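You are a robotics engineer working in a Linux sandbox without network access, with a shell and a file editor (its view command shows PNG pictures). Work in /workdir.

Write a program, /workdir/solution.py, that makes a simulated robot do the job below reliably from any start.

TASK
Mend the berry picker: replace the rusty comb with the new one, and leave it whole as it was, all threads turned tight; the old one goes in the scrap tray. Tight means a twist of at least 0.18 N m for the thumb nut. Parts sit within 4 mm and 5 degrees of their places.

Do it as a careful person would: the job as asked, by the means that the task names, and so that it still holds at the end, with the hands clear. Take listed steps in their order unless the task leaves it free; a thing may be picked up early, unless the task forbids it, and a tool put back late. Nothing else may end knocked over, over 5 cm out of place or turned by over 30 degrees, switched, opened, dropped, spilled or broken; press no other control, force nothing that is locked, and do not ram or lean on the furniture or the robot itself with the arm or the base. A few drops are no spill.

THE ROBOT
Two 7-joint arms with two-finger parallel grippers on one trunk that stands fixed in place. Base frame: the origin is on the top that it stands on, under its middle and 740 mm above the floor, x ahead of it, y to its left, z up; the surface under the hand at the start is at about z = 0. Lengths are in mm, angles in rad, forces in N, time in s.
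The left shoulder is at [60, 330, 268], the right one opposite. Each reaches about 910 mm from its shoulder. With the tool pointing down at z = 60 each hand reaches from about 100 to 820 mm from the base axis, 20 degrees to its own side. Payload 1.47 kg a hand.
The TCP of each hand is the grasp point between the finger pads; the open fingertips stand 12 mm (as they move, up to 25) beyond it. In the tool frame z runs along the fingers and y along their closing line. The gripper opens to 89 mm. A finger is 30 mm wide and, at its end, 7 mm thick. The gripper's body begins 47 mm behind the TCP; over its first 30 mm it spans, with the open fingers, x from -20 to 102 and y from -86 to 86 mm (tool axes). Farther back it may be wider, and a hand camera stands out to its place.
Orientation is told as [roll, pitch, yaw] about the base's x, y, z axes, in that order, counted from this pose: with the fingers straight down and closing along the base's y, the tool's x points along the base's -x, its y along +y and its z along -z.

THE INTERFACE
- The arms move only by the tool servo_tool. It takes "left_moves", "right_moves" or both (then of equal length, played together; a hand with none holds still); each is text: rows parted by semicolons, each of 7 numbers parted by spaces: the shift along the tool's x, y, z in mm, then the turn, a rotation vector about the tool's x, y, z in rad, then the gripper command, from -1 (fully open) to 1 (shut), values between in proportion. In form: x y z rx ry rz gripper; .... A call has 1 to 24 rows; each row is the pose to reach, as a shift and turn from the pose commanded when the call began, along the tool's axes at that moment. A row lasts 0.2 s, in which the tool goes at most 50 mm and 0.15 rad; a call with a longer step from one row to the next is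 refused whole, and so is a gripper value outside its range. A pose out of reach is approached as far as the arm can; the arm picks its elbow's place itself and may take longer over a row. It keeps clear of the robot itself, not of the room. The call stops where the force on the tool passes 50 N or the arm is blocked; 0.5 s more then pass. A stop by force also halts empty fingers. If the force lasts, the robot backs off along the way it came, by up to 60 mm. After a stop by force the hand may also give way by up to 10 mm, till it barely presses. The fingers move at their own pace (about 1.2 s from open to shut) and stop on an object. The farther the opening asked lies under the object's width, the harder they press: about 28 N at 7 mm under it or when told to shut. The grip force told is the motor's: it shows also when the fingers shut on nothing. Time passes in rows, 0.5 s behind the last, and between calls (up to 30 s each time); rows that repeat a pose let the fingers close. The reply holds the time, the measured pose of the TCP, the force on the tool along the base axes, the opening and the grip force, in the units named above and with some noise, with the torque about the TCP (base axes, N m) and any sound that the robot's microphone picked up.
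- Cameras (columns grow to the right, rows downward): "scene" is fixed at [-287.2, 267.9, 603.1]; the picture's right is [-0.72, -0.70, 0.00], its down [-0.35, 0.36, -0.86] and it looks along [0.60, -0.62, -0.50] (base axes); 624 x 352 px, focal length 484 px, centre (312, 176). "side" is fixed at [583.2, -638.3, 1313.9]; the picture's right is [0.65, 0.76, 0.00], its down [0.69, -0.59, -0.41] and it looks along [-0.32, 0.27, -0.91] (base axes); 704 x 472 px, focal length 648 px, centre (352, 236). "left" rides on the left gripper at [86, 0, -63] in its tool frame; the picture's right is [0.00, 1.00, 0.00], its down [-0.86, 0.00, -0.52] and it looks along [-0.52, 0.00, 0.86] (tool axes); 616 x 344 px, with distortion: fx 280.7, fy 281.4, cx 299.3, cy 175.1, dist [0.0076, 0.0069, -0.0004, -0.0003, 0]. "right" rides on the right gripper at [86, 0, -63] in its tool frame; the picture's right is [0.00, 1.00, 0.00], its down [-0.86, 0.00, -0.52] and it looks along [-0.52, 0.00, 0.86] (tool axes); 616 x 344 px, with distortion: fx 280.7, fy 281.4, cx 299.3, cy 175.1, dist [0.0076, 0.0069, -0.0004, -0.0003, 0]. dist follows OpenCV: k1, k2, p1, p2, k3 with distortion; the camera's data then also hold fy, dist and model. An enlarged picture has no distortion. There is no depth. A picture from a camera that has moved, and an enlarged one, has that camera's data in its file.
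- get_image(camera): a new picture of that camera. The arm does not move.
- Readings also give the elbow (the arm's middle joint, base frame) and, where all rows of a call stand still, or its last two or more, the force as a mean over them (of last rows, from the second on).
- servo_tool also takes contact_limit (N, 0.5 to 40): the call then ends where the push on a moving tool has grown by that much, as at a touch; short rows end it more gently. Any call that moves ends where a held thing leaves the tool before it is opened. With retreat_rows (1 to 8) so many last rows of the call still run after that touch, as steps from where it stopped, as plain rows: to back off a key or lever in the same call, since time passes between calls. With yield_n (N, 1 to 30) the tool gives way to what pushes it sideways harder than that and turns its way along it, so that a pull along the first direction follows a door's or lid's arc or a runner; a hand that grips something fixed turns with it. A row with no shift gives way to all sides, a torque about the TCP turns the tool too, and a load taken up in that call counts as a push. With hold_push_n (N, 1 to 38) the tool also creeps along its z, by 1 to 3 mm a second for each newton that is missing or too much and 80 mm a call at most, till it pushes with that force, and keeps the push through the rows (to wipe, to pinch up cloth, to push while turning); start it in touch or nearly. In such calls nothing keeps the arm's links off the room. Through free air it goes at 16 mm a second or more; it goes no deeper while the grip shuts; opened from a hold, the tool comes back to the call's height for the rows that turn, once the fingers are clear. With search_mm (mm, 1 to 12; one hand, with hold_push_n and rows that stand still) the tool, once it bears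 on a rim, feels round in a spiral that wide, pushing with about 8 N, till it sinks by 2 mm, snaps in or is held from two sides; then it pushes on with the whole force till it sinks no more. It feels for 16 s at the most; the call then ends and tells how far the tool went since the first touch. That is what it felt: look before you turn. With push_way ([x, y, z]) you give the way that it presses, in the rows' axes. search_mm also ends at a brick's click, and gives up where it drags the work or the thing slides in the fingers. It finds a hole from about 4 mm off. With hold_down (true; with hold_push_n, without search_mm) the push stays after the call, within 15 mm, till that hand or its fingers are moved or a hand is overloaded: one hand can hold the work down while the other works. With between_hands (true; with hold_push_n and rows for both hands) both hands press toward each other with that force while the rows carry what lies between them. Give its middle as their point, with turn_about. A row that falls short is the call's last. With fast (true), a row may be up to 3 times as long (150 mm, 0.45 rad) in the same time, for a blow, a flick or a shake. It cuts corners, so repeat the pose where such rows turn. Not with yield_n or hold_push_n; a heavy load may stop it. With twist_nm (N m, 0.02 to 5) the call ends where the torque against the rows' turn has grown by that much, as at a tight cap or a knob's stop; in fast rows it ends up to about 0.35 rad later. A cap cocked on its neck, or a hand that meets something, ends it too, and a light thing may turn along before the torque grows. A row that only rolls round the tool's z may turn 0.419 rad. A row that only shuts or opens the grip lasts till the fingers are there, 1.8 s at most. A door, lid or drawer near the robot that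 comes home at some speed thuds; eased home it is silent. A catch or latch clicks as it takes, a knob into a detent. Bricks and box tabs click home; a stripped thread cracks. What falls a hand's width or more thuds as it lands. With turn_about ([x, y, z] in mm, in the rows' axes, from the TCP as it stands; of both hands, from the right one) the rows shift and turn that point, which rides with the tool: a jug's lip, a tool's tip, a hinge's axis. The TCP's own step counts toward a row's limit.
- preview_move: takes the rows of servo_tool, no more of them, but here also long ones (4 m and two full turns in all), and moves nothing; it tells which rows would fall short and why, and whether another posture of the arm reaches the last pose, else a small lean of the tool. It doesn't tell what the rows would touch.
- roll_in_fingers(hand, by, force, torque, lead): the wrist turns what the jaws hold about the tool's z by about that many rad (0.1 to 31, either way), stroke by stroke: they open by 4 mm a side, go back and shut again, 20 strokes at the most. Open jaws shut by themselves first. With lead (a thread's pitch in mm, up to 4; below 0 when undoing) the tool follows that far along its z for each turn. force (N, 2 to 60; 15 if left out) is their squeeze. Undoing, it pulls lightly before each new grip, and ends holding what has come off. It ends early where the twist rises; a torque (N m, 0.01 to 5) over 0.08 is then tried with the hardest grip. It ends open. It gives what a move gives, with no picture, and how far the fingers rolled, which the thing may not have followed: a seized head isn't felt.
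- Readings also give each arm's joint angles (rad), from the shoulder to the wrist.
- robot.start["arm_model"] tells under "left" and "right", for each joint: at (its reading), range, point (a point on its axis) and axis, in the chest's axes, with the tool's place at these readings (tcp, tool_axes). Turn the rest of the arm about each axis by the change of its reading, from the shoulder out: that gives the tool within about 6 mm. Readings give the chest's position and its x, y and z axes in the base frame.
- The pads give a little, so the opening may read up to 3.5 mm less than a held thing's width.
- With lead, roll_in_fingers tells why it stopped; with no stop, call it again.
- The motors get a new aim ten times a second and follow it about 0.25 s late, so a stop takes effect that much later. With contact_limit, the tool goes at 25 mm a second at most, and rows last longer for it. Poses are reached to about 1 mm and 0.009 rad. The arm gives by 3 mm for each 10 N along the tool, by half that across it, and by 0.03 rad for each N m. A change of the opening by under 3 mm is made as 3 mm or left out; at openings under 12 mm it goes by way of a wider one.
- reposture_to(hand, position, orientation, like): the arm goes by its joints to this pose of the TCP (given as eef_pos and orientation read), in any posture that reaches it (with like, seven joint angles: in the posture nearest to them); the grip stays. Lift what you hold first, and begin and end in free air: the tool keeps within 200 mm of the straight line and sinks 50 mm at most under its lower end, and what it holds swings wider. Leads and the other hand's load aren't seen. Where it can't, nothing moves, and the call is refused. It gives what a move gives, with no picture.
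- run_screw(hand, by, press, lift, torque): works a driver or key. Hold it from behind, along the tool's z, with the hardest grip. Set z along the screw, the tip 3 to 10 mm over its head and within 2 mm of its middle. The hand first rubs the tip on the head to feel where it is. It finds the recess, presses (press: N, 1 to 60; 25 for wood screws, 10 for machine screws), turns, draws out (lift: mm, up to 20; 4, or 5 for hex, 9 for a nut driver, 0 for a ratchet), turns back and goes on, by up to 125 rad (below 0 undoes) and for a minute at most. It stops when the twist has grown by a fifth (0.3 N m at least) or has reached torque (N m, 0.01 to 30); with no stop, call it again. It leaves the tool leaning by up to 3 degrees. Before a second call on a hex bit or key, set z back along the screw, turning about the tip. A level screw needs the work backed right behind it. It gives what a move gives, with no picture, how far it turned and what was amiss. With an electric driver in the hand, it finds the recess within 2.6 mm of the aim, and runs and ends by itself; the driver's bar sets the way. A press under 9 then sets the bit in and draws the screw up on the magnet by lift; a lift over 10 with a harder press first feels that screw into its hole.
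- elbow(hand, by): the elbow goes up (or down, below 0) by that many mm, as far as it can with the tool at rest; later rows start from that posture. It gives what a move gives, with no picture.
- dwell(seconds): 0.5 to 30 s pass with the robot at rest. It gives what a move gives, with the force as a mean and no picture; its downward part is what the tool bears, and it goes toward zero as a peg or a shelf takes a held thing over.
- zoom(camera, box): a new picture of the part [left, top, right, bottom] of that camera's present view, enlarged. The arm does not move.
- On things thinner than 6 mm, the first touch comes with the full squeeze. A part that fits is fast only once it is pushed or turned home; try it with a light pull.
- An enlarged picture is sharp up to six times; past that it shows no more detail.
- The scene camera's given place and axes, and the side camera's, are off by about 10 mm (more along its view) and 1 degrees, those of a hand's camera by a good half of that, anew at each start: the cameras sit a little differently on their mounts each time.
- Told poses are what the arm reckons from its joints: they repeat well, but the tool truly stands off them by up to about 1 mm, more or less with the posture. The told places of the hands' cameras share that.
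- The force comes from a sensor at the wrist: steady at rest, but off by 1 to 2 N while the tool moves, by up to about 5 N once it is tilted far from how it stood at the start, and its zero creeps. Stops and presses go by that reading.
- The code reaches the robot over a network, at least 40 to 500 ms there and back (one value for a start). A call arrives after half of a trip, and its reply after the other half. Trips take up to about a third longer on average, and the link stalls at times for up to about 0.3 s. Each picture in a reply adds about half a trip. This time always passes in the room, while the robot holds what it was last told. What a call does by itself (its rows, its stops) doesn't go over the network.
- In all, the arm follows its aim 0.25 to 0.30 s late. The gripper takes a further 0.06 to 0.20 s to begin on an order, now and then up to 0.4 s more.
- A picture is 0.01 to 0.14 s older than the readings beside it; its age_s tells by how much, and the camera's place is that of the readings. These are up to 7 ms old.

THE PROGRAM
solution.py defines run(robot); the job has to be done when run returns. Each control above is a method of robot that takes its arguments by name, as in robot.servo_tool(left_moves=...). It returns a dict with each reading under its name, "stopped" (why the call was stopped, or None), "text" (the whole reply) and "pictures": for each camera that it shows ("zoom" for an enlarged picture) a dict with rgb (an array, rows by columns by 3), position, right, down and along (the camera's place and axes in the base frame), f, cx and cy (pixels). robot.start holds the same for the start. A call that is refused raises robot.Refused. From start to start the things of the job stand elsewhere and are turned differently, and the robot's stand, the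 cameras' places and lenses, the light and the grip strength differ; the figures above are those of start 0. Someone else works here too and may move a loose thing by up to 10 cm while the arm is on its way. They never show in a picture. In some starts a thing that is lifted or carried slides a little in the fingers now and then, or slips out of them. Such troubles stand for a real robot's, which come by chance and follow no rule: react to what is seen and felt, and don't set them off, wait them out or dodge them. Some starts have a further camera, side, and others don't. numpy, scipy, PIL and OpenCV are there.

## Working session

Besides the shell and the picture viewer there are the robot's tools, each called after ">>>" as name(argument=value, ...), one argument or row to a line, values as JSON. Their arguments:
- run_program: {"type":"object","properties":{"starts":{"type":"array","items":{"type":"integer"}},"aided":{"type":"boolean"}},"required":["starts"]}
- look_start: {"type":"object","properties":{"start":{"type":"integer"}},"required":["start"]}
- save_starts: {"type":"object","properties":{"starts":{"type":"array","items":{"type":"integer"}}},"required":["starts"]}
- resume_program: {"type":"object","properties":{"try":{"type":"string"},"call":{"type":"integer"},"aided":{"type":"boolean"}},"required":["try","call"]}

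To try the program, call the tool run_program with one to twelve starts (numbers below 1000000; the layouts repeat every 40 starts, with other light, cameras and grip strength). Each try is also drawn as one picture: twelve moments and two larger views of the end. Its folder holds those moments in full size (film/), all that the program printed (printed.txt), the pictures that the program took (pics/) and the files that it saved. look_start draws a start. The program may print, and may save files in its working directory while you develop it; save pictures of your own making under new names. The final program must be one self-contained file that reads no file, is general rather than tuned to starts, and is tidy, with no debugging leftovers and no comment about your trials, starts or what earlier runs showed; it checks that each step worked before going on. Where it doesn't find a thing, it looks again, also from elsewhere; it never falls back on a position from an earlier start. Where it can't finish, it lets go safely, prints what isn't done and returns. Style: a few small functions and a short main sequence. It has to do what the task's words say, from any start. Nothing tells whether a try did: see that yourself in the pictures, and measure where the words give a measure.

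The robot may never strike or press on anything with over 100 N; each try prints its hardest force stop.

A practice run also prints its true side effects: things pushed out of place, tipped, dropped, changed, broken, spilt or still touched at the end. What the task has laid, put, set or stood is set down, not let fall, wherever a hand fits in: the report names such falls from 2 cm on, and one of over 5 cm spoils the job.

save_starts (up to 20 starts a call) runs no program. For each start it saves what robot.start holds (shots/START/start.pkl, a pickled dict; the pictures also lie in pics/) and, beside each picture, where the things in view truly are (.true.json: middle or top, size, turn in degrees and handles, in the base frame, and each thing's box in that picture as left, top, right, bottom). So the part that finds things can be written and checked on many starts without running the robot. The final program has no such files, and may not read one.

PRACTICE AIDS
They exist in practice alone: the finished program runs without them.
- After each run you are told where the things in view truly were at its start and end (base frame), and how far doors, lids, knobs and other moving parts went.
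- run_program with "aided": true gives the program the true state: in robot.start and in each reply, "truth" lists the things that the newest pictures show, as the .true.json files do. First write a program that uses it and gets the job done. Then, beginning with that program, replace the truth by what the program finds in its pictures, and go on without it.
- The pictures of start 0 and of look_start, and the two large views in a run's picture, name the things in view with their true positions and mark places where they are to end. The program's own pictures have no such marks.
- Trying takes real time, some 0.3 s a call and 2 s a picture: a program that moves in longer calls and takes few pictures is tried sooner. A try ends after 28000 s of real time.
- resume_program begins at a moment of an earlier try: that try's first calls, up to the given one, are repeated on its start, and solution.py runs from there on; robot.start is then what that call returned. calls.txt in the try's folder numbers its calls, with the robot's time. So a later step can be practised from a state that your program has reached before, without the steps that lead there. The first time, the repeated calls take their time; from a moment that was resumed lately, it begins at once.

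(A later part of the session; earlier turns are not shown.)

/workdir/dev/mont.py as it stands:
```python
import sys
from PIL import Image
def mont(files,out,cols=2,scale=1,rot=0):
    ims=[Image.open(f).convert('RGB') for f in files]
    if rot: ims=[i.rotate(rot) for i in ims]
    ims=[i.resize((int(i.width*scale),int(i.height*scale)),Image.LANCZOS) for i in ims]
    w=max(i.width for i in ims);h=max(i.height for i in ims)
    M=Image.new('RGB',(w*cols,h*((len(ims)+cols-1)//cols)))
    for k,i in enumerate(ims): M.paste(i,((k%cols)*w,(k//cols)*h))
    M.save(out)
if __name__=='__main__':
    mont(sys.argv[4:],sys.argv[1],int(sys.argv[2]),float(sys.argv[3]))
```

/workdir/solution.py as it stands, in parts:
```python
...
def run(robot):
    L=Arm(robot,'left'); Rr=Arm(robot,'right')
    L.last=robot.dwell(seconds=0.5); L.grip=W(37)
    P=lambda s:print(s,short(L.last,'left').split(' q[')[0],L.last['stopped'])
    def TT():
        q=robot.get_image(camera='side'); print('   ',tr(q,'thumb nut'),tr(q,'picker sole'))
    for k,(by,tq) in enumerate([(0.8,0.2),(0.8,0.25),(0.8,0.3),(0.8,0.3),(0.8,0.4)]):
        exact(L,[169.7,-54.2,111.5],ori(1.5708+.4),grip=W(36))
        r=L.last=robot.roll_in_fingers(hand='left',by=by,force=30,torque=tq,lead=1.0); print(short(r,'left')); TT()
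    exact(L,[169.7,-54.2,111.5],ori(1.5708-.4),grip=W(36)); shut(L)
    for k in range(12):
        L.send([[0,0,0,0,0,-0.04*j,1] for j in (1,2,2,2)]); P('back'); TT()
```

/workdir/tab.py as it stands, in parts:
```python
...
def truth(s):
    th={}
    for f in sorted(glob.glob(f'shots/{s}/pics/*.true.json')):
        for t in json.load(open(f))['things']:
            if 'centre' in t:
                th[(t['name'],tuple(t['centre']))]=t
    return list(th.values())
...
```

```bash
cd /workdir; cat runs/015*/printed.txt | grep -v '^right\|^chest' | cut -c1-520
```

```text
[169.4, -54.4, 111.5] [0.002, 0.0, 1.177] F[-0.2, 0.0, -0.5] T[0.02, -0.02, 0.0] w42.5 g0.1 q[0.726, -0.056, 0.567, 2.464, 0.047, 0.728, -0.709] | time_s: 168.6 | fingers rolled: 0.803 | strokes: 1
    [([169.0, -54.0, 97.0], -31.0, 0), ([170.0, -146.0, 92.0], -90.0, 0)] [([215.0, -100.0, 49.0], -90.0, 0)]
[169.0, -54.4, 112.3] [-0.005, -0.004, 1.168] F[-0.3, 0.0, -0.8] T[0.02, -0.05, -0.01] w42.5 g0.0 q[0.724, -0.059, 0.572, 2.464, 0.04, 0.726, -0.707] | time_s: 182.8 | fingers rolled: 0.803 | strokes: 1
    [([169.0, -54.0, 96.0], -78.0, 0), ([169.0, -146.0, 92.0], -90.0, 0)] [([214.0, -100.0, 49.0], -90.0, 0)]
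[169.3, -53.9, 111.7] [-0.002, -0.007, 1.169] F[-0.2, -0.1, -0.4] T[0.01, -0.05, -0.01] w41.9 g0.1 q[0.719, -0.058, 0.576, 2.461, 0.038, 0.733, -0.703] | time_s: 196.7 | fingers rolled: 0.803 | strokes: 1
    [([169.0, -54.0, 96.0], -124.0, 0), ([169.0, -146.0, 92.0], -90.0, 0)] [([214.0, -100.0, 49.0], -90.0, 0)]
[169.5, -53.9, 111.7] [0.001, 0.0, 1.166] F[-0.2, 0.1, -0.6] T[0.0, -0.03, -0.01] w41.9 g0.0 q[0.717, -0.059, 0.574, 2.464, 0.051, 0.728, -0.721] | time_s: 210.6 | fingers rolled: 0.803 | strokes: 1
    [([169.0, -54.0, 96.0], -170.0, 0), ([169.0, -146.0, 92.0], -90.0, 0)] [([214.0, -100.0, 49.0], -90.0, 0)]
[169.4, -54.3, 111.2] [-0.005, -0.003, 1.178] F[0.1, -0.1, -0.7] T[0.01, 0.01, 0.0] w41.9 g0.1 q[0.714, -0.058, 0.581, 2.466, 0.038, 0.723, -0.696] | time_s: 224.8 | fingers rolled: 0.803 | strokes: 1
    [([170.0, -54.0, 96.0], 145.0, 0), ([170.0, -146.0, 92.0], -90.0, 0)] [([215.0, -100.0, 49.0], -90.0, 0)]
back [169.8, -54.2, 112.4] [0.005, 0.002, 1.244] F[0.2, 0.0, -0.5] T[0.0, 0.03, -0.01] w28.4 g28.5 None
    [([170.0, -54.0, 96.0], 149.0, 0), ([170.0, -146.0, 92.0], -90.0, 0)] [([215.0, -100.0, 49.0], -90.0, 0)]
back [169.9, -54.2, 112.4] [0.005, 0.002, 1.33] F[0.3, -0.1, -0.5] T[0.01, 0.02, -0.01] w28.4 g28.1 None
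    [([170.0, -54.0, 96.0], 154.0, 0), ([170.0, -146.0, 92.0], -90.0, 0)] [([215.0, -100.0, 49.0], -90.0, 0)]
back [169.9, -54.2, 112.4] [0.005, 0.002, 1.411] F[0.3, -0.2, -0.6] T[0.03, 0.02, -0.02] w28.4 g27.5 None
    [([170.0, -54.0, 96.0], 159.0, 0), ([170.0, -146.0, 92.0], -90.0, 0)] [([215.0, -100.0, 49.0], -90.0, 0)]
back [170.0, -54.2, 112.4] [0.005, 0.002, 1.483] F[0.3, -0.2, -0.7] T[0.04, 0.0, -0.02] w28.4 g27.3 None
    [([170.0, -54.0, 96.0], 163.0, 0), ([170.0, -146.0, 92.0], -90.0, 0)] [([215.0, -100.0, 49.0], -90.0, 0)]
back [170.0, -54.2, 112.4] [0.005, 0.002, 1.566] F[0.1, 0.1, -0.4] T[-0.01, 0.0, -0.02] w28.1 g28.3 None
    [([169.0, -54.0, 96.0], 168.0, 0), ([170.0, -146.0, 92.0], -90.0, 0)] [([215.0, -100.0, 49.0], -90.0, 0)]
back [170.0, -54.2, 112.5] [0.005, 0.001, 1.644] F[0.2, -0.3, -0.4] T[0.05, 0.01, -0.02] w28.1 g28.2 None
    [([169.0, -54.0, 96.0], 172.0, 0), ([170.0, -146.0, 92.0], -90.0, 0)] [([214.0, -100.0, 49.0], -90.0, 0)]
back [170.1, -54.2, 112.5] [0.005, 0.002, 1.723] F[0.0, -0.1, -0.4] T[0.04, -0.01, -0.02] w28.1 g28.1 None
    [([169.0, -54.0, 96.0], 176.0, 0), ([170.0, -146.0, 92.0], -90.0, 0)] [([214.0, -100.0, 49.0], -90.0, 0)]
back [170.2, -54.2, 112.5] [0.005, 0.002, 1.805] F[0.0, 0.2, -0.3] T[-0.02, 0.01, -0.01] w28.1 g27.4 None
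    [([169.0, -54.0, 96.0], -179.0, 0), ([170.0, -146.0, 92.0], -90.0, 0)] [([214.0, -100.0, 49.0], -90.0, 0)]
back [170.2, -54.2, 112.5] [0.005, 0.002, 1.885] F[0.1, -0.1, -0.5] T[0.01, 0.02, -0.02] w28.1 g28.2 None
    [([169.0, -54.0, 96.0], -174.0, 0), ([170.0, -146.0, 92.0], -90.0, 0)] [([214.0, -100.0, 49.0], -90.0, 0)]
back [170.3, -54.2, 112.5] [0.005, 0.002, 1.964] F[-0.2, 0.1, -0.4] T[-0.01, -0.02, -0.01] w28.1 g28.1 None
    [([169.0, -54.0, 96.0], -170.0, 0), ([170.0, -146.0, 92.0], -90.0, 0)] [([214.0, -100.0, 49.0], -90.0, 0)]
back [170.3, -54.2, 112.5] [0.005, 0.002, 2.044] F[-0.1, 0.2, -0.5] T[-0.02, -0.03, -0.02] w28.1 g27.9 None
    [([169.0, -54.0, 96.0], -165.0, 0), ([170.0, -146.0, 92.0], -90.0, 0)] [([214.0, -100.0, 49.0], -90.0, 0)]
back [170.3, -54.1, 112.5] [0.003, 0.002, 2.122] F[0.2, 0.3, -0.7] T[-0.04, 0.0, -0.01] w28.1 g27.9 None
    [([169.0, -54.0, 96.0], -161.0, 0), ([170.0, -146.0, 92.0], -90.0, 0)] [([214.0, -100.0, 49.0], -90.0, 0)]
```

```bash
cd /workdir; tail -2 runs/014_start0/calls.txt; sed -i 's/for k in range(12):/for k in range(8):/' solution.py
```

```text
253 521.6 s servo_tool
254 522.0 s get_image
```

>>> resume_program(
  try="runs/014_start0",
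  call=254,
  aided=true,
)

```text
start 0: the program ran to its end; ended at 650 s after 58 calls; force stops 0; side effects: bp nut0 is still touched; picture: runs/016_start0/film.png
truly, at the start (base frame, mm): new comb middle [307.0, -287.0, 7.0], turned -89.0 degrees; picker hood middle [215.0, -100.0, 51.0], turned -90.0 degrees; picker handle middle [217.0, -100.0, 106.0], turned -90.0 degrees; thumb nut middle [170.0, -54.0, 92.0], turned -90.0 degrees; thumb nut middle [170.0, -146.0, 92.0], turned -90.0 degrees; rusty comb middle [128.0, -100.0, 19.0], turned -90.0 degrees; scrap tray top [222.0, -539.0, 4.0], turned -76.0 degrees; picker leaflet middle [541.0, -199.0, 133.0], turned -86.0 degrees; berry punnet middle [570.0, 200.0, 35.0], turned -90.0 degrees; scrap tray middle [222.0, -539.0, 11.0], turned -76.0 degrees; picker sole middle [215.0, -100.0, 49.0], turned -90.0 degrees; berry punnet middle [570.0, -700.0, 35.0], turned -90.0 degrees
truly, at the end (base frame, mm): new comb middle [307.0, -287.0, 7.0], turned -89.0 degrees; picker hood middle [215.0, -100.0, 51.0], turned -89.0 degrees; picker handle middle [217.0, -100.0, 106.0], turned -89.0 degrees; thumb nut middle [169.0, -55.0, 92.0], turned 37.0 degrees; thumb nut middle [171.0, -147.0, 92.0], turned -89.0 degrees; rusty comb middle [128.0, -102.0, 19.0], turned -89.0 degrees; scrap tray top [222.0, -539.0, 4.0], turned -76.0 degrees; picker sole middle [215.0, -100.0, 49.0], turned -89.0 degrees; scrap tray middle [222.0, -539.0, 11.0], turned -76.0 degrees; picker leaflet middle [541.0, -199.0, 133.0], turned -86.0 degrees; berry punnet middle [570.0, -700.0, 35.0], turned -90.0 degrees
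[([215.0, -100.0, 49.0], -89.0, 0)]
[170.2, -54.3, 112.0] [0.0, 0.002, 1.711] F[-0.2, 0.3, -0.3] T[-0.03, -0.03, 0.0] w43.2 g0.1 q[0.667, -0.061, 0.625, 2.464, 0.054, 0.726, -0.182] | time_s: 603.2 | fingers rolled: 0.017 | strokes: 2 | stopped: the twist at the wrist rose to the torque asked for
    [([169.0, -55.0, 92.0], 30.0, 0), ([171.0, -147.0, 92.0], -89.0, 0)] [([215.0, -100.0, 49.0], -89.0, 0)]
[170.8, -54.3, 111.7] [0.002, -0.011, 1.632] F[-0.3, 0.5, -0.5] T[-0.07, -0.05, 0.0] w43.2 g0.0 q[0.667, -0.051, 0.625, 2.452, 0.044, 0.74, -0.253] | time_s: 623.9 | fingers rolled: 0.279 | strokes: 2 | stopped: the twist at the wrist rose to the torque asked for
    [([170.0, -54.0, 92.0], 26.0, 0), ([171.0, -146.0, 92.0], -89.0, 0)] [([215.0, -100.0, 49.0], -89.0, 0)]
back [170.0, -53.8, 111.8] [0.004, -0.002, 1.243] F[0.1, 0.2, -0.3] T[-0.03, -0.1, -0.2] w28.8 g28.1 None
    [([170.0, -54.0, 92.0], 26.0, 0), ([171.0, -146.0, 92.0], -89.0, 0)] [([215.0, -100.0, 49.0], -89.0, 0)]
back [169.9, -54.1, 111.9] [0.002, -0.002, 1.323] F[-0.2, 0.2, -0.3] T[-0.04, -0.04, -0.19] w28.8 g27.2 None
    [([169.0, -54.0, 92.0], 27.0, 0), ([171.0, -146.0, 92.0], -89.0, 0)] [([215.0, -100.0, 49.0], -89.0, 0)]
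back [169.9, -54.3, 111.8] [0.002, 0.0, 1.403] F[-0.2, 0.2, -0.6] T[-0.09, -0.05, -0.14] w28.4 g28.1 None
    [([169.0, -55.0, 92.0], 27.0, 0), ([171.0, -147.0, 92.0], -89.0, 0)] [([215.0, -100.0, 49.0], -89.0, 0)]
back [169.8, -54.4, 111.8] [0.002, 0.0, 1.487] F[0.2, 0.0, -0.3] T[-0.05, -0.01, -0.11] w28.1 g27.9 None
    [([169.0, -55.0, 92.0], 27.0, 0), ([171.0, -147.0, 92.0], -89.0, 0)] [([215.0, -100.0, 49.0], -89.0, 0)]
back [169.9, -53.9, 111.8] [0.001, 0.0, 1.571] F[-0.7, 0.3, -0.3] T[-0.05, -0.03, -0.02] w27.5 g27.8 None
    [([169.0, -55.0, 92.0], 27.0, 0), ([171.0, -147.0, 92.0], -89.0, 0)] [([215.0, -100.0, 49.0], -89.0, 0)]
back [169.8, -54.0, 111.8] [0.002, 0.0, 1.642] F[-0.6, 0.1, -0.2] T[-0.05, -0.1, -0.26] w26.8 g28.0 None
    [([169.0, -55.0, 92.0], 28.0, 0), ([171.0, -147.0, 92.0], -89.0, 0)] [([215.0, -100.0, 49.0], -89.0, 0)]
back [169.7, -54.1, 111.8] [0.002, 0.0, 1.724] F[-0.1, 0.3, -0.4] T[-0.04, -0.07, -0.27] w26.8 g27.6 None
    [([169.0, -55.0, 92.0], 32.0, 0), ([171.0, -147.0, 92.0], -89.0, 0)] [([215.0, -100.0, 49.0], -89.0, 0)]
back [169.7, -54.1, 111.8] [0.002, 0.0, 1.805] F[-0.1, 0.7, -0.4] T[-0.1, -0.04, -0.19] w26.8 g27.5 None
    [([169.0, -55.0, 92.0], 37.0, 0), ([171.0, -147.0, 92.0], -89.0, 0)] [([215.0, -100.0, 49.0], -89.0, 0)]
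```

```bash
cd /workdir; cat runs/016*/printed.txt | head -10 | cut -c1-620
```

```text
[171.4, -53.0, 110.8] [0.0, 0.003, 1.911] F[-0.2, 0.2, -0.8] T[-0.02, -0.02, -0.01] w41.2 g0.0 q[0.656, -0.063, 0.632, 2.47, 0.056, 0.719, 0.016] | time_s: 543.3 | fingers rolled: 0.017 | strokes: 2 | stopped: the twist at the wrist rose to the torque asked for
    [([170.0, -54.0, 92.0], 41.0, 0), ([171.0, -146.0, 92.0], -89.0, 0)] [([215.0, -100.0, 49.0], -90.0, 0)]
[170.6, -54.3, 110.1] [0.002, -0.006, 1.833] F[-0.3, 0.2, -0.5] T[-0.02, -0.03, -0.01] w41.9 g0.2 q[0.66, -0.051, 0.632, 2.459, 0.047, 0.73, -0.054] | time_s: 563.0 | fingers rolled: 0.017 | strokes: 2 | stopped: the twist at the wrist rose to the torque asked for
    [([170.0, -54.0, 92.0], 36.0, 0), ([171.0, -146.0, 92.0], -89.0, 0)] [([215.0, -100.0, 49.0], -89.0, 0)]
[170.8, -53.5, 111.3] [0.002, -0.005, 1.757] F[-0.2, 0.1, -0.2] T[0.0, -0.02, -0.02] w41.9 g0.1 q[0.661, -0.054, 0.628, 2.459, 0.051, 0.733, -0.134] | time_s: 582.9 | fingers rolled: 0.017 | strokes: 2 | stopped: the twist at the wrist rose to the torque asked for
    [([170.0, -54.0, 92.0], 32.0, 0), ([171.0, -146.0, 92.0], -89.0, 0)] [([215.0, -100.0, 49.0], -89.0, 0)]
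[170.2, -54.3, 112.0] [0.0, 0.002, 1.711] F[-0.2, 0.3, -0.3] T[-0.03, -0.03, 0.0] w43.2 g0.1 q[0.667, -0.061, 0.625, 2.464, 0.054, 0.726, -0.182] | time_s: 603.2 | fingers rolled: 0.017 | strokes: 2 | stopped: the twist at the wrist rose to the torque asked for
    [([169.0, -55.0, 92.0], 30.0, 0), ([171.0, -147.0, 92.0], -89.0, 0)] [([215.0, -100.0, 49.0], -89.0, 0)]
[170.8, -54.3, 111.7] [0.002, -0.011, 1.632] F[-0.3, 0.5, -0.5] T[-0.07, -0.05, 0.0] w43.2 g0.0 q[0.667, -0.051, 0.625, 2.452, 0.044, 0.74, -0.253] | time_s: 623.9 | fingers rolled: 0.279 | strokes: 2 | stopped: the twist at the wrist rose to the torque asked for
    [([170.0, -54.0, 92.0], 26.0, 0), ([171.0, -146.0, 92.0], -89.0, 0)] [([215.0, -100.0, 49.0], -89.0, 0)]
```

```bash
cd /workdir && ls && cat dev/lib.py && cat tab.py && ls runs dev shots | head -100
```

```text
dev
pics
runs
shots
solution.py
start0
tab.py
import numpy as np, pickle, math
from scipy.spatial.transform import Rotation as Rot
from PIL import Image
R0=np.diag([-1.,1.,-1.])
def rpy2R(o): return Rot.from_euler('xyz',o).as_matrix()@R0
def R2rpy(R): return Rot.from_matrix(R@R0).as_euler('xyz')
def ori(yaw=0,pitch=0,roll=0): return rpy2R([roll,pitch,yaw])
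class Arm:
    def __init__(s,robot,hand):
        s.r=robot; s.h=hand; s.last=robot.start; s.grip=-1
    @property
    def p(s): return np.array(s.last[s.h+'_eef_pos'],float)
    @property
    def R(s): return rpy2R(s.last[s.h+'_orientation'])
    def rows(s,p,R,step=40,rstep=0.14,grip=None):
        if grip is not None: s.grip=grip
        d=s.R.T@(np.array(p,float)-s.p); rv=Rot.from_matrix(s.R.T@R).as_rotvec()
        n=max(1,int(np.ceil(max(np.linalg.norm(d)/step,np.linalg.norm(rv)/rstep))))
        return [list(d*k/n)+list(rv*k/n)+[s.grip] for k in range(1,n+1)]
    def send(s,rows,**kw):
        t=';'.join(' '.join('%.4f'%v for v in r) for r in rows)
        s.last=s.r.servo_tool(**{s.h+'_moves':t},**kw); return s.last
    def go(s,p,R=None,grip=None,step=40,**kw):
        R=s.R if R is None else R
        while True:
            rows=s.rows(p,R,step=step,grip=grip)
            r=s.send(rows[:24],**kw)
            if len(rows)<=24 or r['stopped']: return r
def savepic(pic,name):
    Image.fromarray(pic['rgb']).save(name+'.png'); pickle.dump(pic,open(name+'.pkl','wb'))
def short(r,h):
    skip=('left_','right_','chest')
    ex=[l for l in r['text'].split('\n') if not l.startswith(skip)]
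    return f"{r[h+'_eef_pos']} {r[h+'_orientation']} F{r[h+'_force']} T{r[h+'_ft_torque']} w{r[h+'_width']} g{r[h+'_finger_force']} q{r[h+'_joint angles']} | "+' | '.join(ex)
def tr(r,name): return [(t['centre'],t['yaw'],t['tilt']) for t in r['truth'] if t['name']==name and 'centre' in t]
def W(w): return 1-w/44.4
def exact(A,p,R=None,grip=None):
    R=A.R if R is None else R
    A.go(p,R,grip=grip)
    for k in range(2):
        A.last=A.r.dwell(seconds=0.5)
        if np.linalg.norm(A.p-p)<0.3 and Rot.from_matrix(A.R.T@R).magnitude()<0.003: break
        A.go(p,R)
def look(A,name,pt=None,half=40):
    r=A.r.get_image(camera=A.h); P=r['pictures'][A.h]; savepic(P,name)
    if pt is not None:
        d=np.array(pt)-P['position']; z=d@P['along']; u=P['cx']+P['f']*(d@P['right'])/z; v=P['cy']+P['f']*(d@P['down'])/z; s=half*P['f']/z
        r=A.r.zoom(camera=A.h,box=[int(max(0,u-s)),int(max(0,v-s*.56)),int(min(615,u+s)),int(min(343,v+s*.56))]); savepic(r['pictures']['zoom'],'z'+name)
    return r
from scipy.optimize import least_squares
class Kin:
    def __init__(s,start,hand):
        m=start['arm_model'][hand]; s.at=np.array(m['at']); s.rng=np.array(m['range'])
        s.pt=np.array(m['point'])+start['chest position']; s.ax=np.array(m['axis']); s.ax/=np.linalg.norm(s.ax,axis=1)[:,None]
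        s.tcp=np.array(m['tcp'])+start['chest position']; s.Rt=np.array(m['tool_axes']).T
    def fk(s,q):
        R=np.eye(3); t=np.zeros(3); pts=[]
        for p,a,d in zip(s.pt,s.ax,q-s.at):
            pts.append(R@p+t)
            Q=Rot.from_rotvec(a*d).as_matrix(); t=t+R@(p-Q@p); R=R@Q
        return R@s.tcp+t,R@s.Rt,np.array(pts)
    def ik(s,p,R,q0,w=(0,0,1,0,0,0,0)):
        def f(q):
            a,B,_=s.fk(q); return np.r_[a-p,200*Rot.from_matrix(B@R.T).as_rotvec(),np.array(w)*(q-q0)]
        r=least_squares(f,np.clip(q0,s.rng[:,0]+.01,s.rng[:,1]-.01),bounds=s.rng.T); return r.x,np.linalg.norm(r.fun[:6])
def wrap(a): return (a+np.pi)%(2*np.pi)-np.pi
def repost(A,p,yaw,pitch=0):
    K=Kin(A.r.start,A.h); sg=1 if A.h=='right' else -1
    az=np.arctan2(p[1]-K.pt[0][1],p[0]-K.pt[0][0])
    q0=np.array([sg*az,-0.3,0,2.2,0,1,wrap(az-yaw+np.pi)*K.ax[6][2]*-1])
    R=ori(yaw,pitch)
    q,e=K.ik(np.array(p),R,q0,w=(0,0,5,0,0,0,0))
    print('ik',q.round(2),e)
    A.last=A.r.reposture_to(hand=A.h,position=[float(v) for v in p],orientation=[float(v) for v in R2rpy(R)],like=[float(v) for v in q]); return A.last
def strokes(A,n,sign,o=W(36)):
    rows=[]
    for s in range(n):
        z=sign*0.2*s
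        rows+=[[0,0,z,0,0,0,1]]+[[0,0,z+sign*0.2*j/3,0,0,sign*0.4188*j,1] for j in (1,2,3)]+[[0,0,z+sign*0.2,0,0,sign*1.2564,o]]+[[0,0,z+sign*0.2,0,0,sign*0.4188*j,o] for j in (2,1,0)]
    A.grip=o
    return A.send(rows)
def shut(A): A.grip=1; return A.send([[0,0,0,0,0,0,1]]*2)
def opn(A,w): A.grip=W(w); return A.send([[0,0,0,0,0,0,A.grip]]*2)
def down(A,z,lim=3,step=2):
    p=A.p; p[2]=z; return A.go(p,step=step,contact_limit=lim)
def up(A,z,step=20):
    p=A.p; p[2]=z; return A.go(p,step=step)
def prev(A,poses):
    rows=[]; 
    for p,R in poses:
        rows.append(list(A.R.T@(np.array(p,float)-A.p))+list(Rot.from_matrix(A.R.T@R).as_rotvec())+[A.grip])
    t=';'.join(' '.join('%.4f'%v for v in r) for r in rows)
    return A.r.preview_move(**{A.h+'_moves':t})
PARK={'left':[1.55,-0.35,-2.6,1.3,0,1.5,1.0],'right':[1.55,-0.35,-2.6,1.3,0,1.5,1.0]}
def park(A):
    K=Kin(A.r.start,A.h); q=np.array(PARK[A.h]); p,R,_=K.fk(q); print('park',p,R2rpy(R))
    A.last=A.r.reposture_to(hand=A.h,position=[float(v) for v in p],orientation=[float(v) for v in R2rpy(R)],like=[float(v) for v in q]); return A.last
import json,glob,pickle
def truth(s):
    th={}
    for f in sorted(glob.glob(f'shots/{s}/pics/*.true.json')):
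        for t in json.load(open(f))['things']:
            if 'centre' in t:
                th[(t['name'],tuple(t['centre']))]=t
    return list(th.values())
if __name__=='__main__':
  for s in range(40):
    T=truth(s)
    d=pickle.load(open(f'shots/{s}/start.pkl','rb'))
    def g(n): return ' '.join('(%d,%d,%d|%d)'%(*t['centre'],t['yaw']) for t in T if t['name']==n)
    print(s,'sole',g('picker sole'),'new',g('new comb'),'tray',g('scrap tray'),'leaf',g('picker leaflet'),'nuts',g('thumb nut'),'pun',g('berry punnet'))
    print('     L',d['left_eef_pos'],'R',d['right_eef_pos'],list(d['pictures']),d['chest position'], set(t['name'] for t in T)-{'picker sole','new comb','scrap tray','picker leaflet','thumb nut','berry punnet','rusty comb','picker hood','picker handle'}, [t['size'] for t in T if t['name'] in('picker sole','new comb')])
dev:
kin.py
lib.py
mont.py

runs:
002_start1
004_start0
005_start0
006_start0
007_start0
008_start0
009_start0
010_start22
010_start8
011_start22
012_start22
013_start8
014_start0
015_start0
016_start0

shots:
0
1
10
11
12
13
14
15
16
17
18
19
2
20
21
22
23
24
25
26
27
28
29
3
30
31
32
33
34
35
36
37
38
39
4
5
6
7
8
9
```

View /workdir/start0/pics/000_side.png

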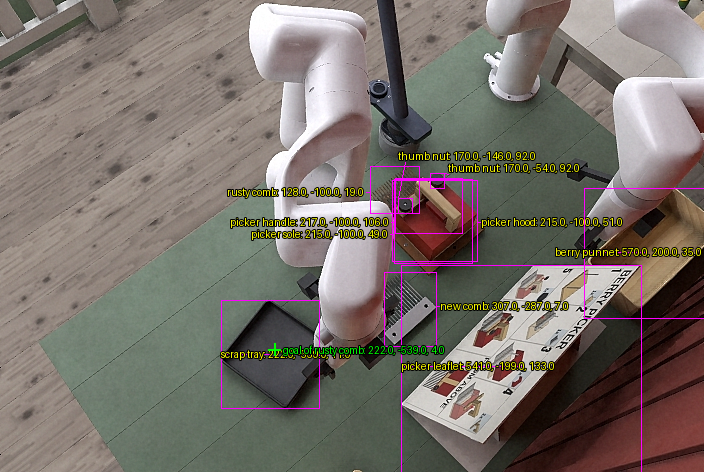

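View /workdir/start0/pics/000_scene.png

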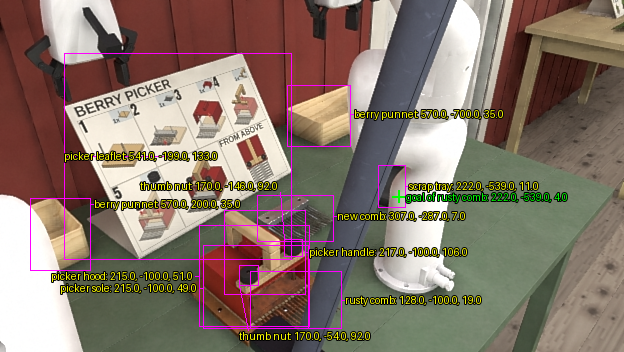

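```bash
cd /workdir && python3 - <<'E'
from tab import truth
import pickle
for s in range(40):
    T=truth(s); d=pickle.load(open(f'shots/{s}/start.pkl','rb'))
    def g(n): return ' '.join('(%d,%d|%d)'%(*t['centre'][:2],t['yaw']) for t in T if t['name']==n)
    print(s,'sole',g('picker sole'),'new',g('new comb'),'tray',g('scrap tray'),'leaf',g('picker leaflet'),'L',[int(v) for v in d['left_eef_pos']],'R',[int(v) for v in d['right_eef_pos']],len(d['pictures']),[round(v) for v in d['chest position']])
E
ls runs/009_start0 runs/004_start0; cat shots/0/pics/000_left.true.json | head -60
```

```text
0 sole (215,-100|-90) new (307,-287|-89) tray (222,-539|-76) leaf (541,-199|-86) L [499, -15, 318] R [383, -475, 350] 4 [0, 0, 268]
1 sole (265,250|-90) new (181,65|-9) tray (188,-144|-87) leaf (576,172|-92) L [412, 506, 299] R [317, 40, 372] 4 [0, 0, 268]
2 sole (215,-100|-90) new (314,-296|117) tray (263,-524|-71) leaf (548,-174|-93) L [318, -34, 377] R [356, -397, 322] 4 [0, 0, 268]
3 sole (265,250|-90) new (214,70|89) tray  leaf (537,115|-102) L [358, 531, 377] R [390, 24, 365] 4 [0, 0, 268]
4 sole (265,250|-90) new (228,88|-99) tray (188,-129|-75) leaf (512,125|-90) L [400, 445, 285] R [386, 63, 310] 4 [0, 0, 268]
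5 sole (265,250|-90) new (240,55|-159) tray (373,-173|-79) leaf (538,164|-99) L [422, 467, 289] R [389, 37, 337] 4 [0, 0, 268]
6 sole (265,250|-90) new (389,100|-81) tray (212,-120|-105) leaf (608,179|-93) L [351, 535, 349] R [389, 41, 348] 4 [0, 0, 268]
7 sole (265,250|-90) new (226,70|140) tray (316,-179|-57) leaf (563,149|-91) L [308, 399, 377] R [389, 42, 288] 4 [0, 0, 268]
8 sole (215,-100|-90) new (218,-264|166) tray (95,-514|-123) leaf (445,-312|-82) L [453, -91, 289] R [405, -496, 271] 4 [0, 0, 268]
9 sole (265,250|-90) new (121,57|-1) tray (274,-160|-68) leaf (594,75|-86) L [412, 438, 355] R [462, 3, 291] 4 [0, 0, 268]
10 sole (265,250|-90) new (179,95|-2) tray (269,-143|-90) leaf (553,68|-81) L [394, 504, 278] R [462, 9, 364] 4 [0, 0, 268]
11 sole  new (176,64|39) tray (286,-159|-89) leaf (580,102|-90) L [433, 501, 344] R [462, 18, 361] 4 [0, 0, 268]
12 sole (265,250|-90) new (172,83|106) tray  leaf (562,154|-100) L [276, 426, 299] R [385, 71, 362] 4 [0, 0, 268]
13 sole (265,250|-90) new (307,81|-33) tray (228,-137|-98) leaf (557,112|-99) L [407, 494, 328] R [390, 33, 353] 4 [0, 0, 268]
14 sole (215,-100|-90) new (257,-315|107) tray (236,-523|-71) leaf (536,-194|-93) L [386, -63, 340] R [424, -481, 363] 4 [0, 0, 268]
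15 sole (215,-100|-90) new (294,-286|-100) tray (299,-480|-112) leaf (534,-265|-87) L [389, -39, 285] R [423, -502, 333] 4 [0, 0, 268]
16 sole (215,-100|-90) new (198,-284|-71) tray (148,-520|-85) leaf (500,-221|-71) L [462, -21, 290] R [380, -446, 361] 4 [0, 0, 268]
17 sole (215,-100|-90) new (195,-277|-20) tray (152,-534|-59) leaf (512,-239|-93) L [388, -47, 311] R [186, -709, 365] 4 [0, 0, 268]
18 sole (215,-100|-90) new (256,-269|119) tray (218,-512|-67) leaf (545,-309|-90) L [386, -66, 351] R [380, -515, 287] 4 [0, 0, 268]
19 sole (215,-100|-90) new (237,-278|33) tray (176,-534|-122) leaf (543,-286|-86) L [386, -66, 307] R [392, -489, 362] 4 [0, 0, 268]
20 sole (265,250|-90) new (182,90|-160) tray (275,-145|-117) leaf (588,101|-94) L [433, 472, 300] R [390, 35, 349] 4 [0, 0, 268]
21 sole (265,250|-90) new (130,91|73) tray (354,-180|-93) leaf (553,171|-89) L [342, 416, 335] R [457, 69, 268] 4 [0, 0, 268]
22 sole (265,250|-90) new (135,76|95) tray (197,-170|-86) leaf (536,78|-109) L [363, 527, 360] R [389, 37, 295] 4 [0, 0, 268]
23 sole (265,250|-90) new (174,69|-49) tray (272,-157|-84) leaf (551,58|-89) L [380, 515, 315] R [462, 26, 334] 4 [0, 0, 268]
24 sole (215,-100|-90) new (248,-267|-67) tray (222,-529|-89) leaf (467,-263|-83) L [319, -29, 377] R [385, -513, 350] 4 [0, 0, 268]
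25 sole (215,-100|-90) new (232,-297|153) tray (223,-502|-65) leaf (483,-205|-93) L [384, -76, 317] R [423, -500, 330] 4 [0, 0, 268]
26 sole (215,-100|-90) new (269,-283|-128) tray (208,-527|-106) leaf (539,-187|-94) L [389, -44, 334] R [439, -498, 375] 4 [0, 0, 268]
27 sole (215,-100|-90) new (238,-298|-160) tray (219,-503|-95) leaf (468,-319|-101) L [386, -65, 355] R [370, -518, 335] 4 [0, 0, 268]
28 sole (215,-100|-90) new (307,-339|-41) tray (215,-538|-99) leaf (534,-325|-84) L [496, -31, 282] R [404, -463, 362] 4 [0, 0, 268]
29 sole (265,250|-90) new (208,28|-35) tray (275,-179|-101) leaf (559,135|-79) L [388, 509, 307] R [388, 45, 288] 4 [0, 0, 268]
30 sole (215,-100|-90) new (351,-266|-5) tray (269,-493|-56) leaf (550,-257|-90) L [456, -77, 282] R [348, -537, 345] 4 [0, 0, 268]
31 sole (215,-100|-90) new (240,-304|-153) tray (272,-532|-114) leaf (525,-195|-96) L [319, -29, 377] R [329, -508, 283] 4 [0, 0, 268]
32 sole (215,-100|-90) new (242,-327|-55) tray (236,-530|-103) leaf (506,-199|-85) L [388, -45, 337] R [410, -516, 321] 4 [0, 0, 268]
33 sole (215,-100|-90) new (272,-316|143) tray (172,-517|-103) leaf (509,-235|-80) L [391, -16, 370] R [410, -518, 345] 4 [0, 0, 268]
34 sole (215,-100|-90) new (217,-300|51) tray (158,-496|-77) leaf (510,-278|-77) L [384, -73, 327] R [388, -447, 334] 4 [0, 0, 268]
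35 sole (265,250|-90) new (181,65|99) tray (262,-174|-101) leaf (519,108|-100) L [186, 710, 356] R [387, 60, 315] 4 [0, 0, 268]
36 sole (215,-100|-90) new (257,-291|-45) tray (221,-535|-83) leaf (476,-300|-91) L [462, -23, 294] R [359, -530, 362] 4 [0, 0, 268]
37 sole (215,-100|-90) new (245,-262|-18) tray (254,-515|-89) leaf (475,-257|-85) L [462, -11, 319] R [350, -508, 280] 4 [0, 0, 268]
38 sole (215,-100|-90) new (223,-266|178) tray (260,-490|-63) leaf (494,-326|-88) L [384, -74, 346] R [383, -399, 368] 4 [0, 0, 268]
39 sole (215,-100|-90) new (228,-286|-70) tray (246,-505|-82) leaf (491,-311|-96) L [388, -43, 301] R [380, -460, 340] 4 [0, 0, 268]
runs/004_start0:
calls.txt
film
film.png
leaf.pkl
leaf.png
pics
printed.txt
solution.py
v0.pkl
v0.png
v1.pkl
v1.png
v2.pkl
v2.png
v3.pkl
v3.png
z_leaf0.pkl
z_leaf0.png
z_leaf1.pkl
z_leaf1.png
z_leaf2.pkl
z_leaf2.png
z_leaf3.pkl
z_leaf3.png
z_leaf_scene.pkl
z_leaf_scene.png
z_pick_scene.pkl
z_pick_scene.png
zv0.pkl
zv0.png
zv1.pkl
zv1.png
zv2.pkl
zv2.png
zv3.pkl
zv3.png

runs/009_start0:
calls.txt
comb_on.pkl
comb_on.png
comb_on2.pkl
comb_on2.png
comb_on3.pkl
comb_on3.png
film
film.png
handle_grip.pkl
handle_grip.png
handle_inhand.pkl
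handle_inhand.png
handle_on.pkl
handle_on.png
handle_table.pkl
handle_table.png
hood_grip.pkl
hood_grip.png
hood_inhand.pkl
hood_inhand.png
hood_on.pkl
hood_on.png
hood_table.pkl
hood_table.png
nut_inhand.pkl
nut_inhand.png
nut_table.pkl
nut_table.png
pics
printed.txt
solution.py
stud1.pkl
stud1.png
zcomb_on.pkl
zcomb_on.png
zcomb_on2.pkl
zcomb_on2.png
zcomb_on3.pkl
zcomb_on3.png
zhandle_grip.pkl
zhandle_grip.png
zhandle_inhand.pkl
zhandle_inhand.png
zhandle_on.pkl
zhandle_on.png
zhandle_table.pkl
zhandle_table.png
zhood_grip.pkl
zhood_grip.png
zhood_inhand.pkl
zhood_inhand.png
zhood_on.pkl
zhood_on.png
zhood_table.pkl
zhood_table.png
znut_inhand.pkl
znut_inhand.png
znut_table.pkl
znut_table.png
zstud1.pkl
zstud1.png
{"time_s": 0.0, "things": [{"name": "new comb", "centre": [307.0, -287.0, 7.0], "size": [120.0, 115.0, 14.0], "yaw": -89.0, "tilt": 0, "foot_top_z": [-1.0, 14.0]}, {"name": "picker hood", "centre": [215.0, -100.0, 51.0], "size": [130.0, 126.0, 78.0], "yaw": -90.0, "tilt": 0, "foot_top_z": [12.0, 90.0]}, {"name": "picker handle", "centre": [217.0, -100.0, 106.0], "size": [124.0, 118.0, 64.0], "yaw": -90.0, "tilt": 0, "foot_top_z": [74.0, 138.0]}, {"name": "thumb nut", "centre": [170.0, -54.0, 92.0], "size": [29.0, 29.0, 17.0], "yaw": -90.0, "tilt": 0, "foot_top_z": [84.0, 101.0]}, {"name": "thumb nut", "centre": [170.0, -146.0, 92.0], "size": [29.0, 29.0, 17.0], "yaw": -90.0, "tilt": 0, "foot_top_z": [84.0, 101.0]}, {"name": "rusty comb", "centre": [128.0, -100.0, 19.0], "size": [120.0, 115.0, 14.0], "yaw": -90.0, "tilt": 0, "foot_top_z": [12.0, 26.0]}, {"name": "scrap tray", "top": [222.0, -539.0, 4.0], "size": [150.0, 160.0], "yaw": -76.0}, {"name": "picker leaflet", "centre": [541.0, -199.0, 133.0], "size": [420.0, 193.0, 265.0], "yaw": -86.0, "tilt": 0, "foot_top_z":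 [0.0, 265.0], "box": [-21, 18, 350, 318]}, {"name": "berry punnet", "centre": [570.0, 200.0, 35.0], "size": [280.0, 140.0, 70.0], "yaw": -90.0, "tilt": 0, "foot_top_z": [0.0, 70.0], "box": [350, 82, 618, 200]}, {"name": "scrap tray", "centre": [222.0, -539.0, 11.0], "size": [160.0, 170.0, 22.0], "yaw": -76.0, "tilt": 0, "foot_top_z": [0.0, 22.0]}, {"name": "picker sole", "centre": [215.0, -100.0, 49.0], "size": [130.0, 126.0, 97.0], "yaw": -90.0, "tilt": 0, "foot_top_z": [0.0, 97.0]}, {"name": "berry punnet", "centre": [570.0, -700.0, 35.0], "size": [280.0, 140.0, 70.0], "yaw": -90.0, "tilt": 0, "foot_top_z": [0.0, 70.0]}]}
```

```bash
cd /workdir && python3 dev/mont.py /tmp/m.png 2 1 runs/004_start0/v0.png runs/004_start0/v1.png runs/004_start0/v2.png runs/004_start0/v3.png runs/009_start0/comb_on.png runs/009_start0/hood_on.png
```

```text
(no output)
```

View /tmp/m.png

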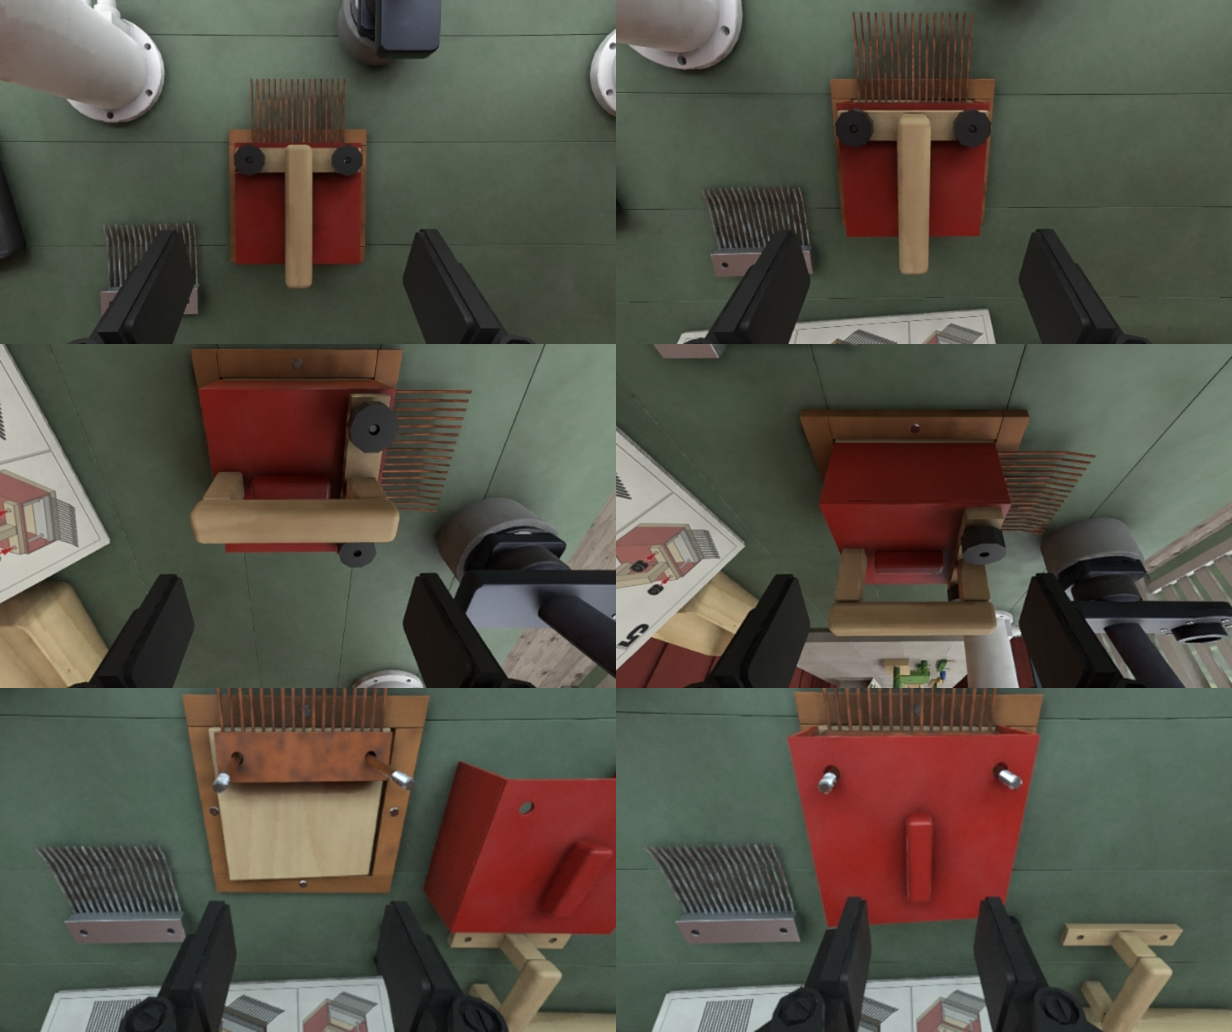

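```bash
cd /workdir && R=runs/009_start0 && python3 dev/mont.py /tmp/m.png 3 0.8 $R/nut_inhand.png $R/znut_inhand.png $R/znut_table.png $R/zstud1.png $R/handle_on.png $R/zhandle_on.png $R/handle_inhand.png $R/zhandle_inhand.png $R/zhandle_table.png $R/hood_inhand.png $R/zhood_inhand.png $R/zhood_table.png $R/zcomb_on.png $R/zcomb_on2.png $R/zcomb_on3.png; python3 dev/mont.py /tmp/m2.png 2 1 runs/004_start0/leaf.png runs/004_start0/z_leaf0.png runs/004_start0/z_leaf1.png runs/004_start0/z_leaf2.png runs/004_start0/z_leaf3.png runs/004_start0/z_leaf_scene.png
```

```text
(no output)
```

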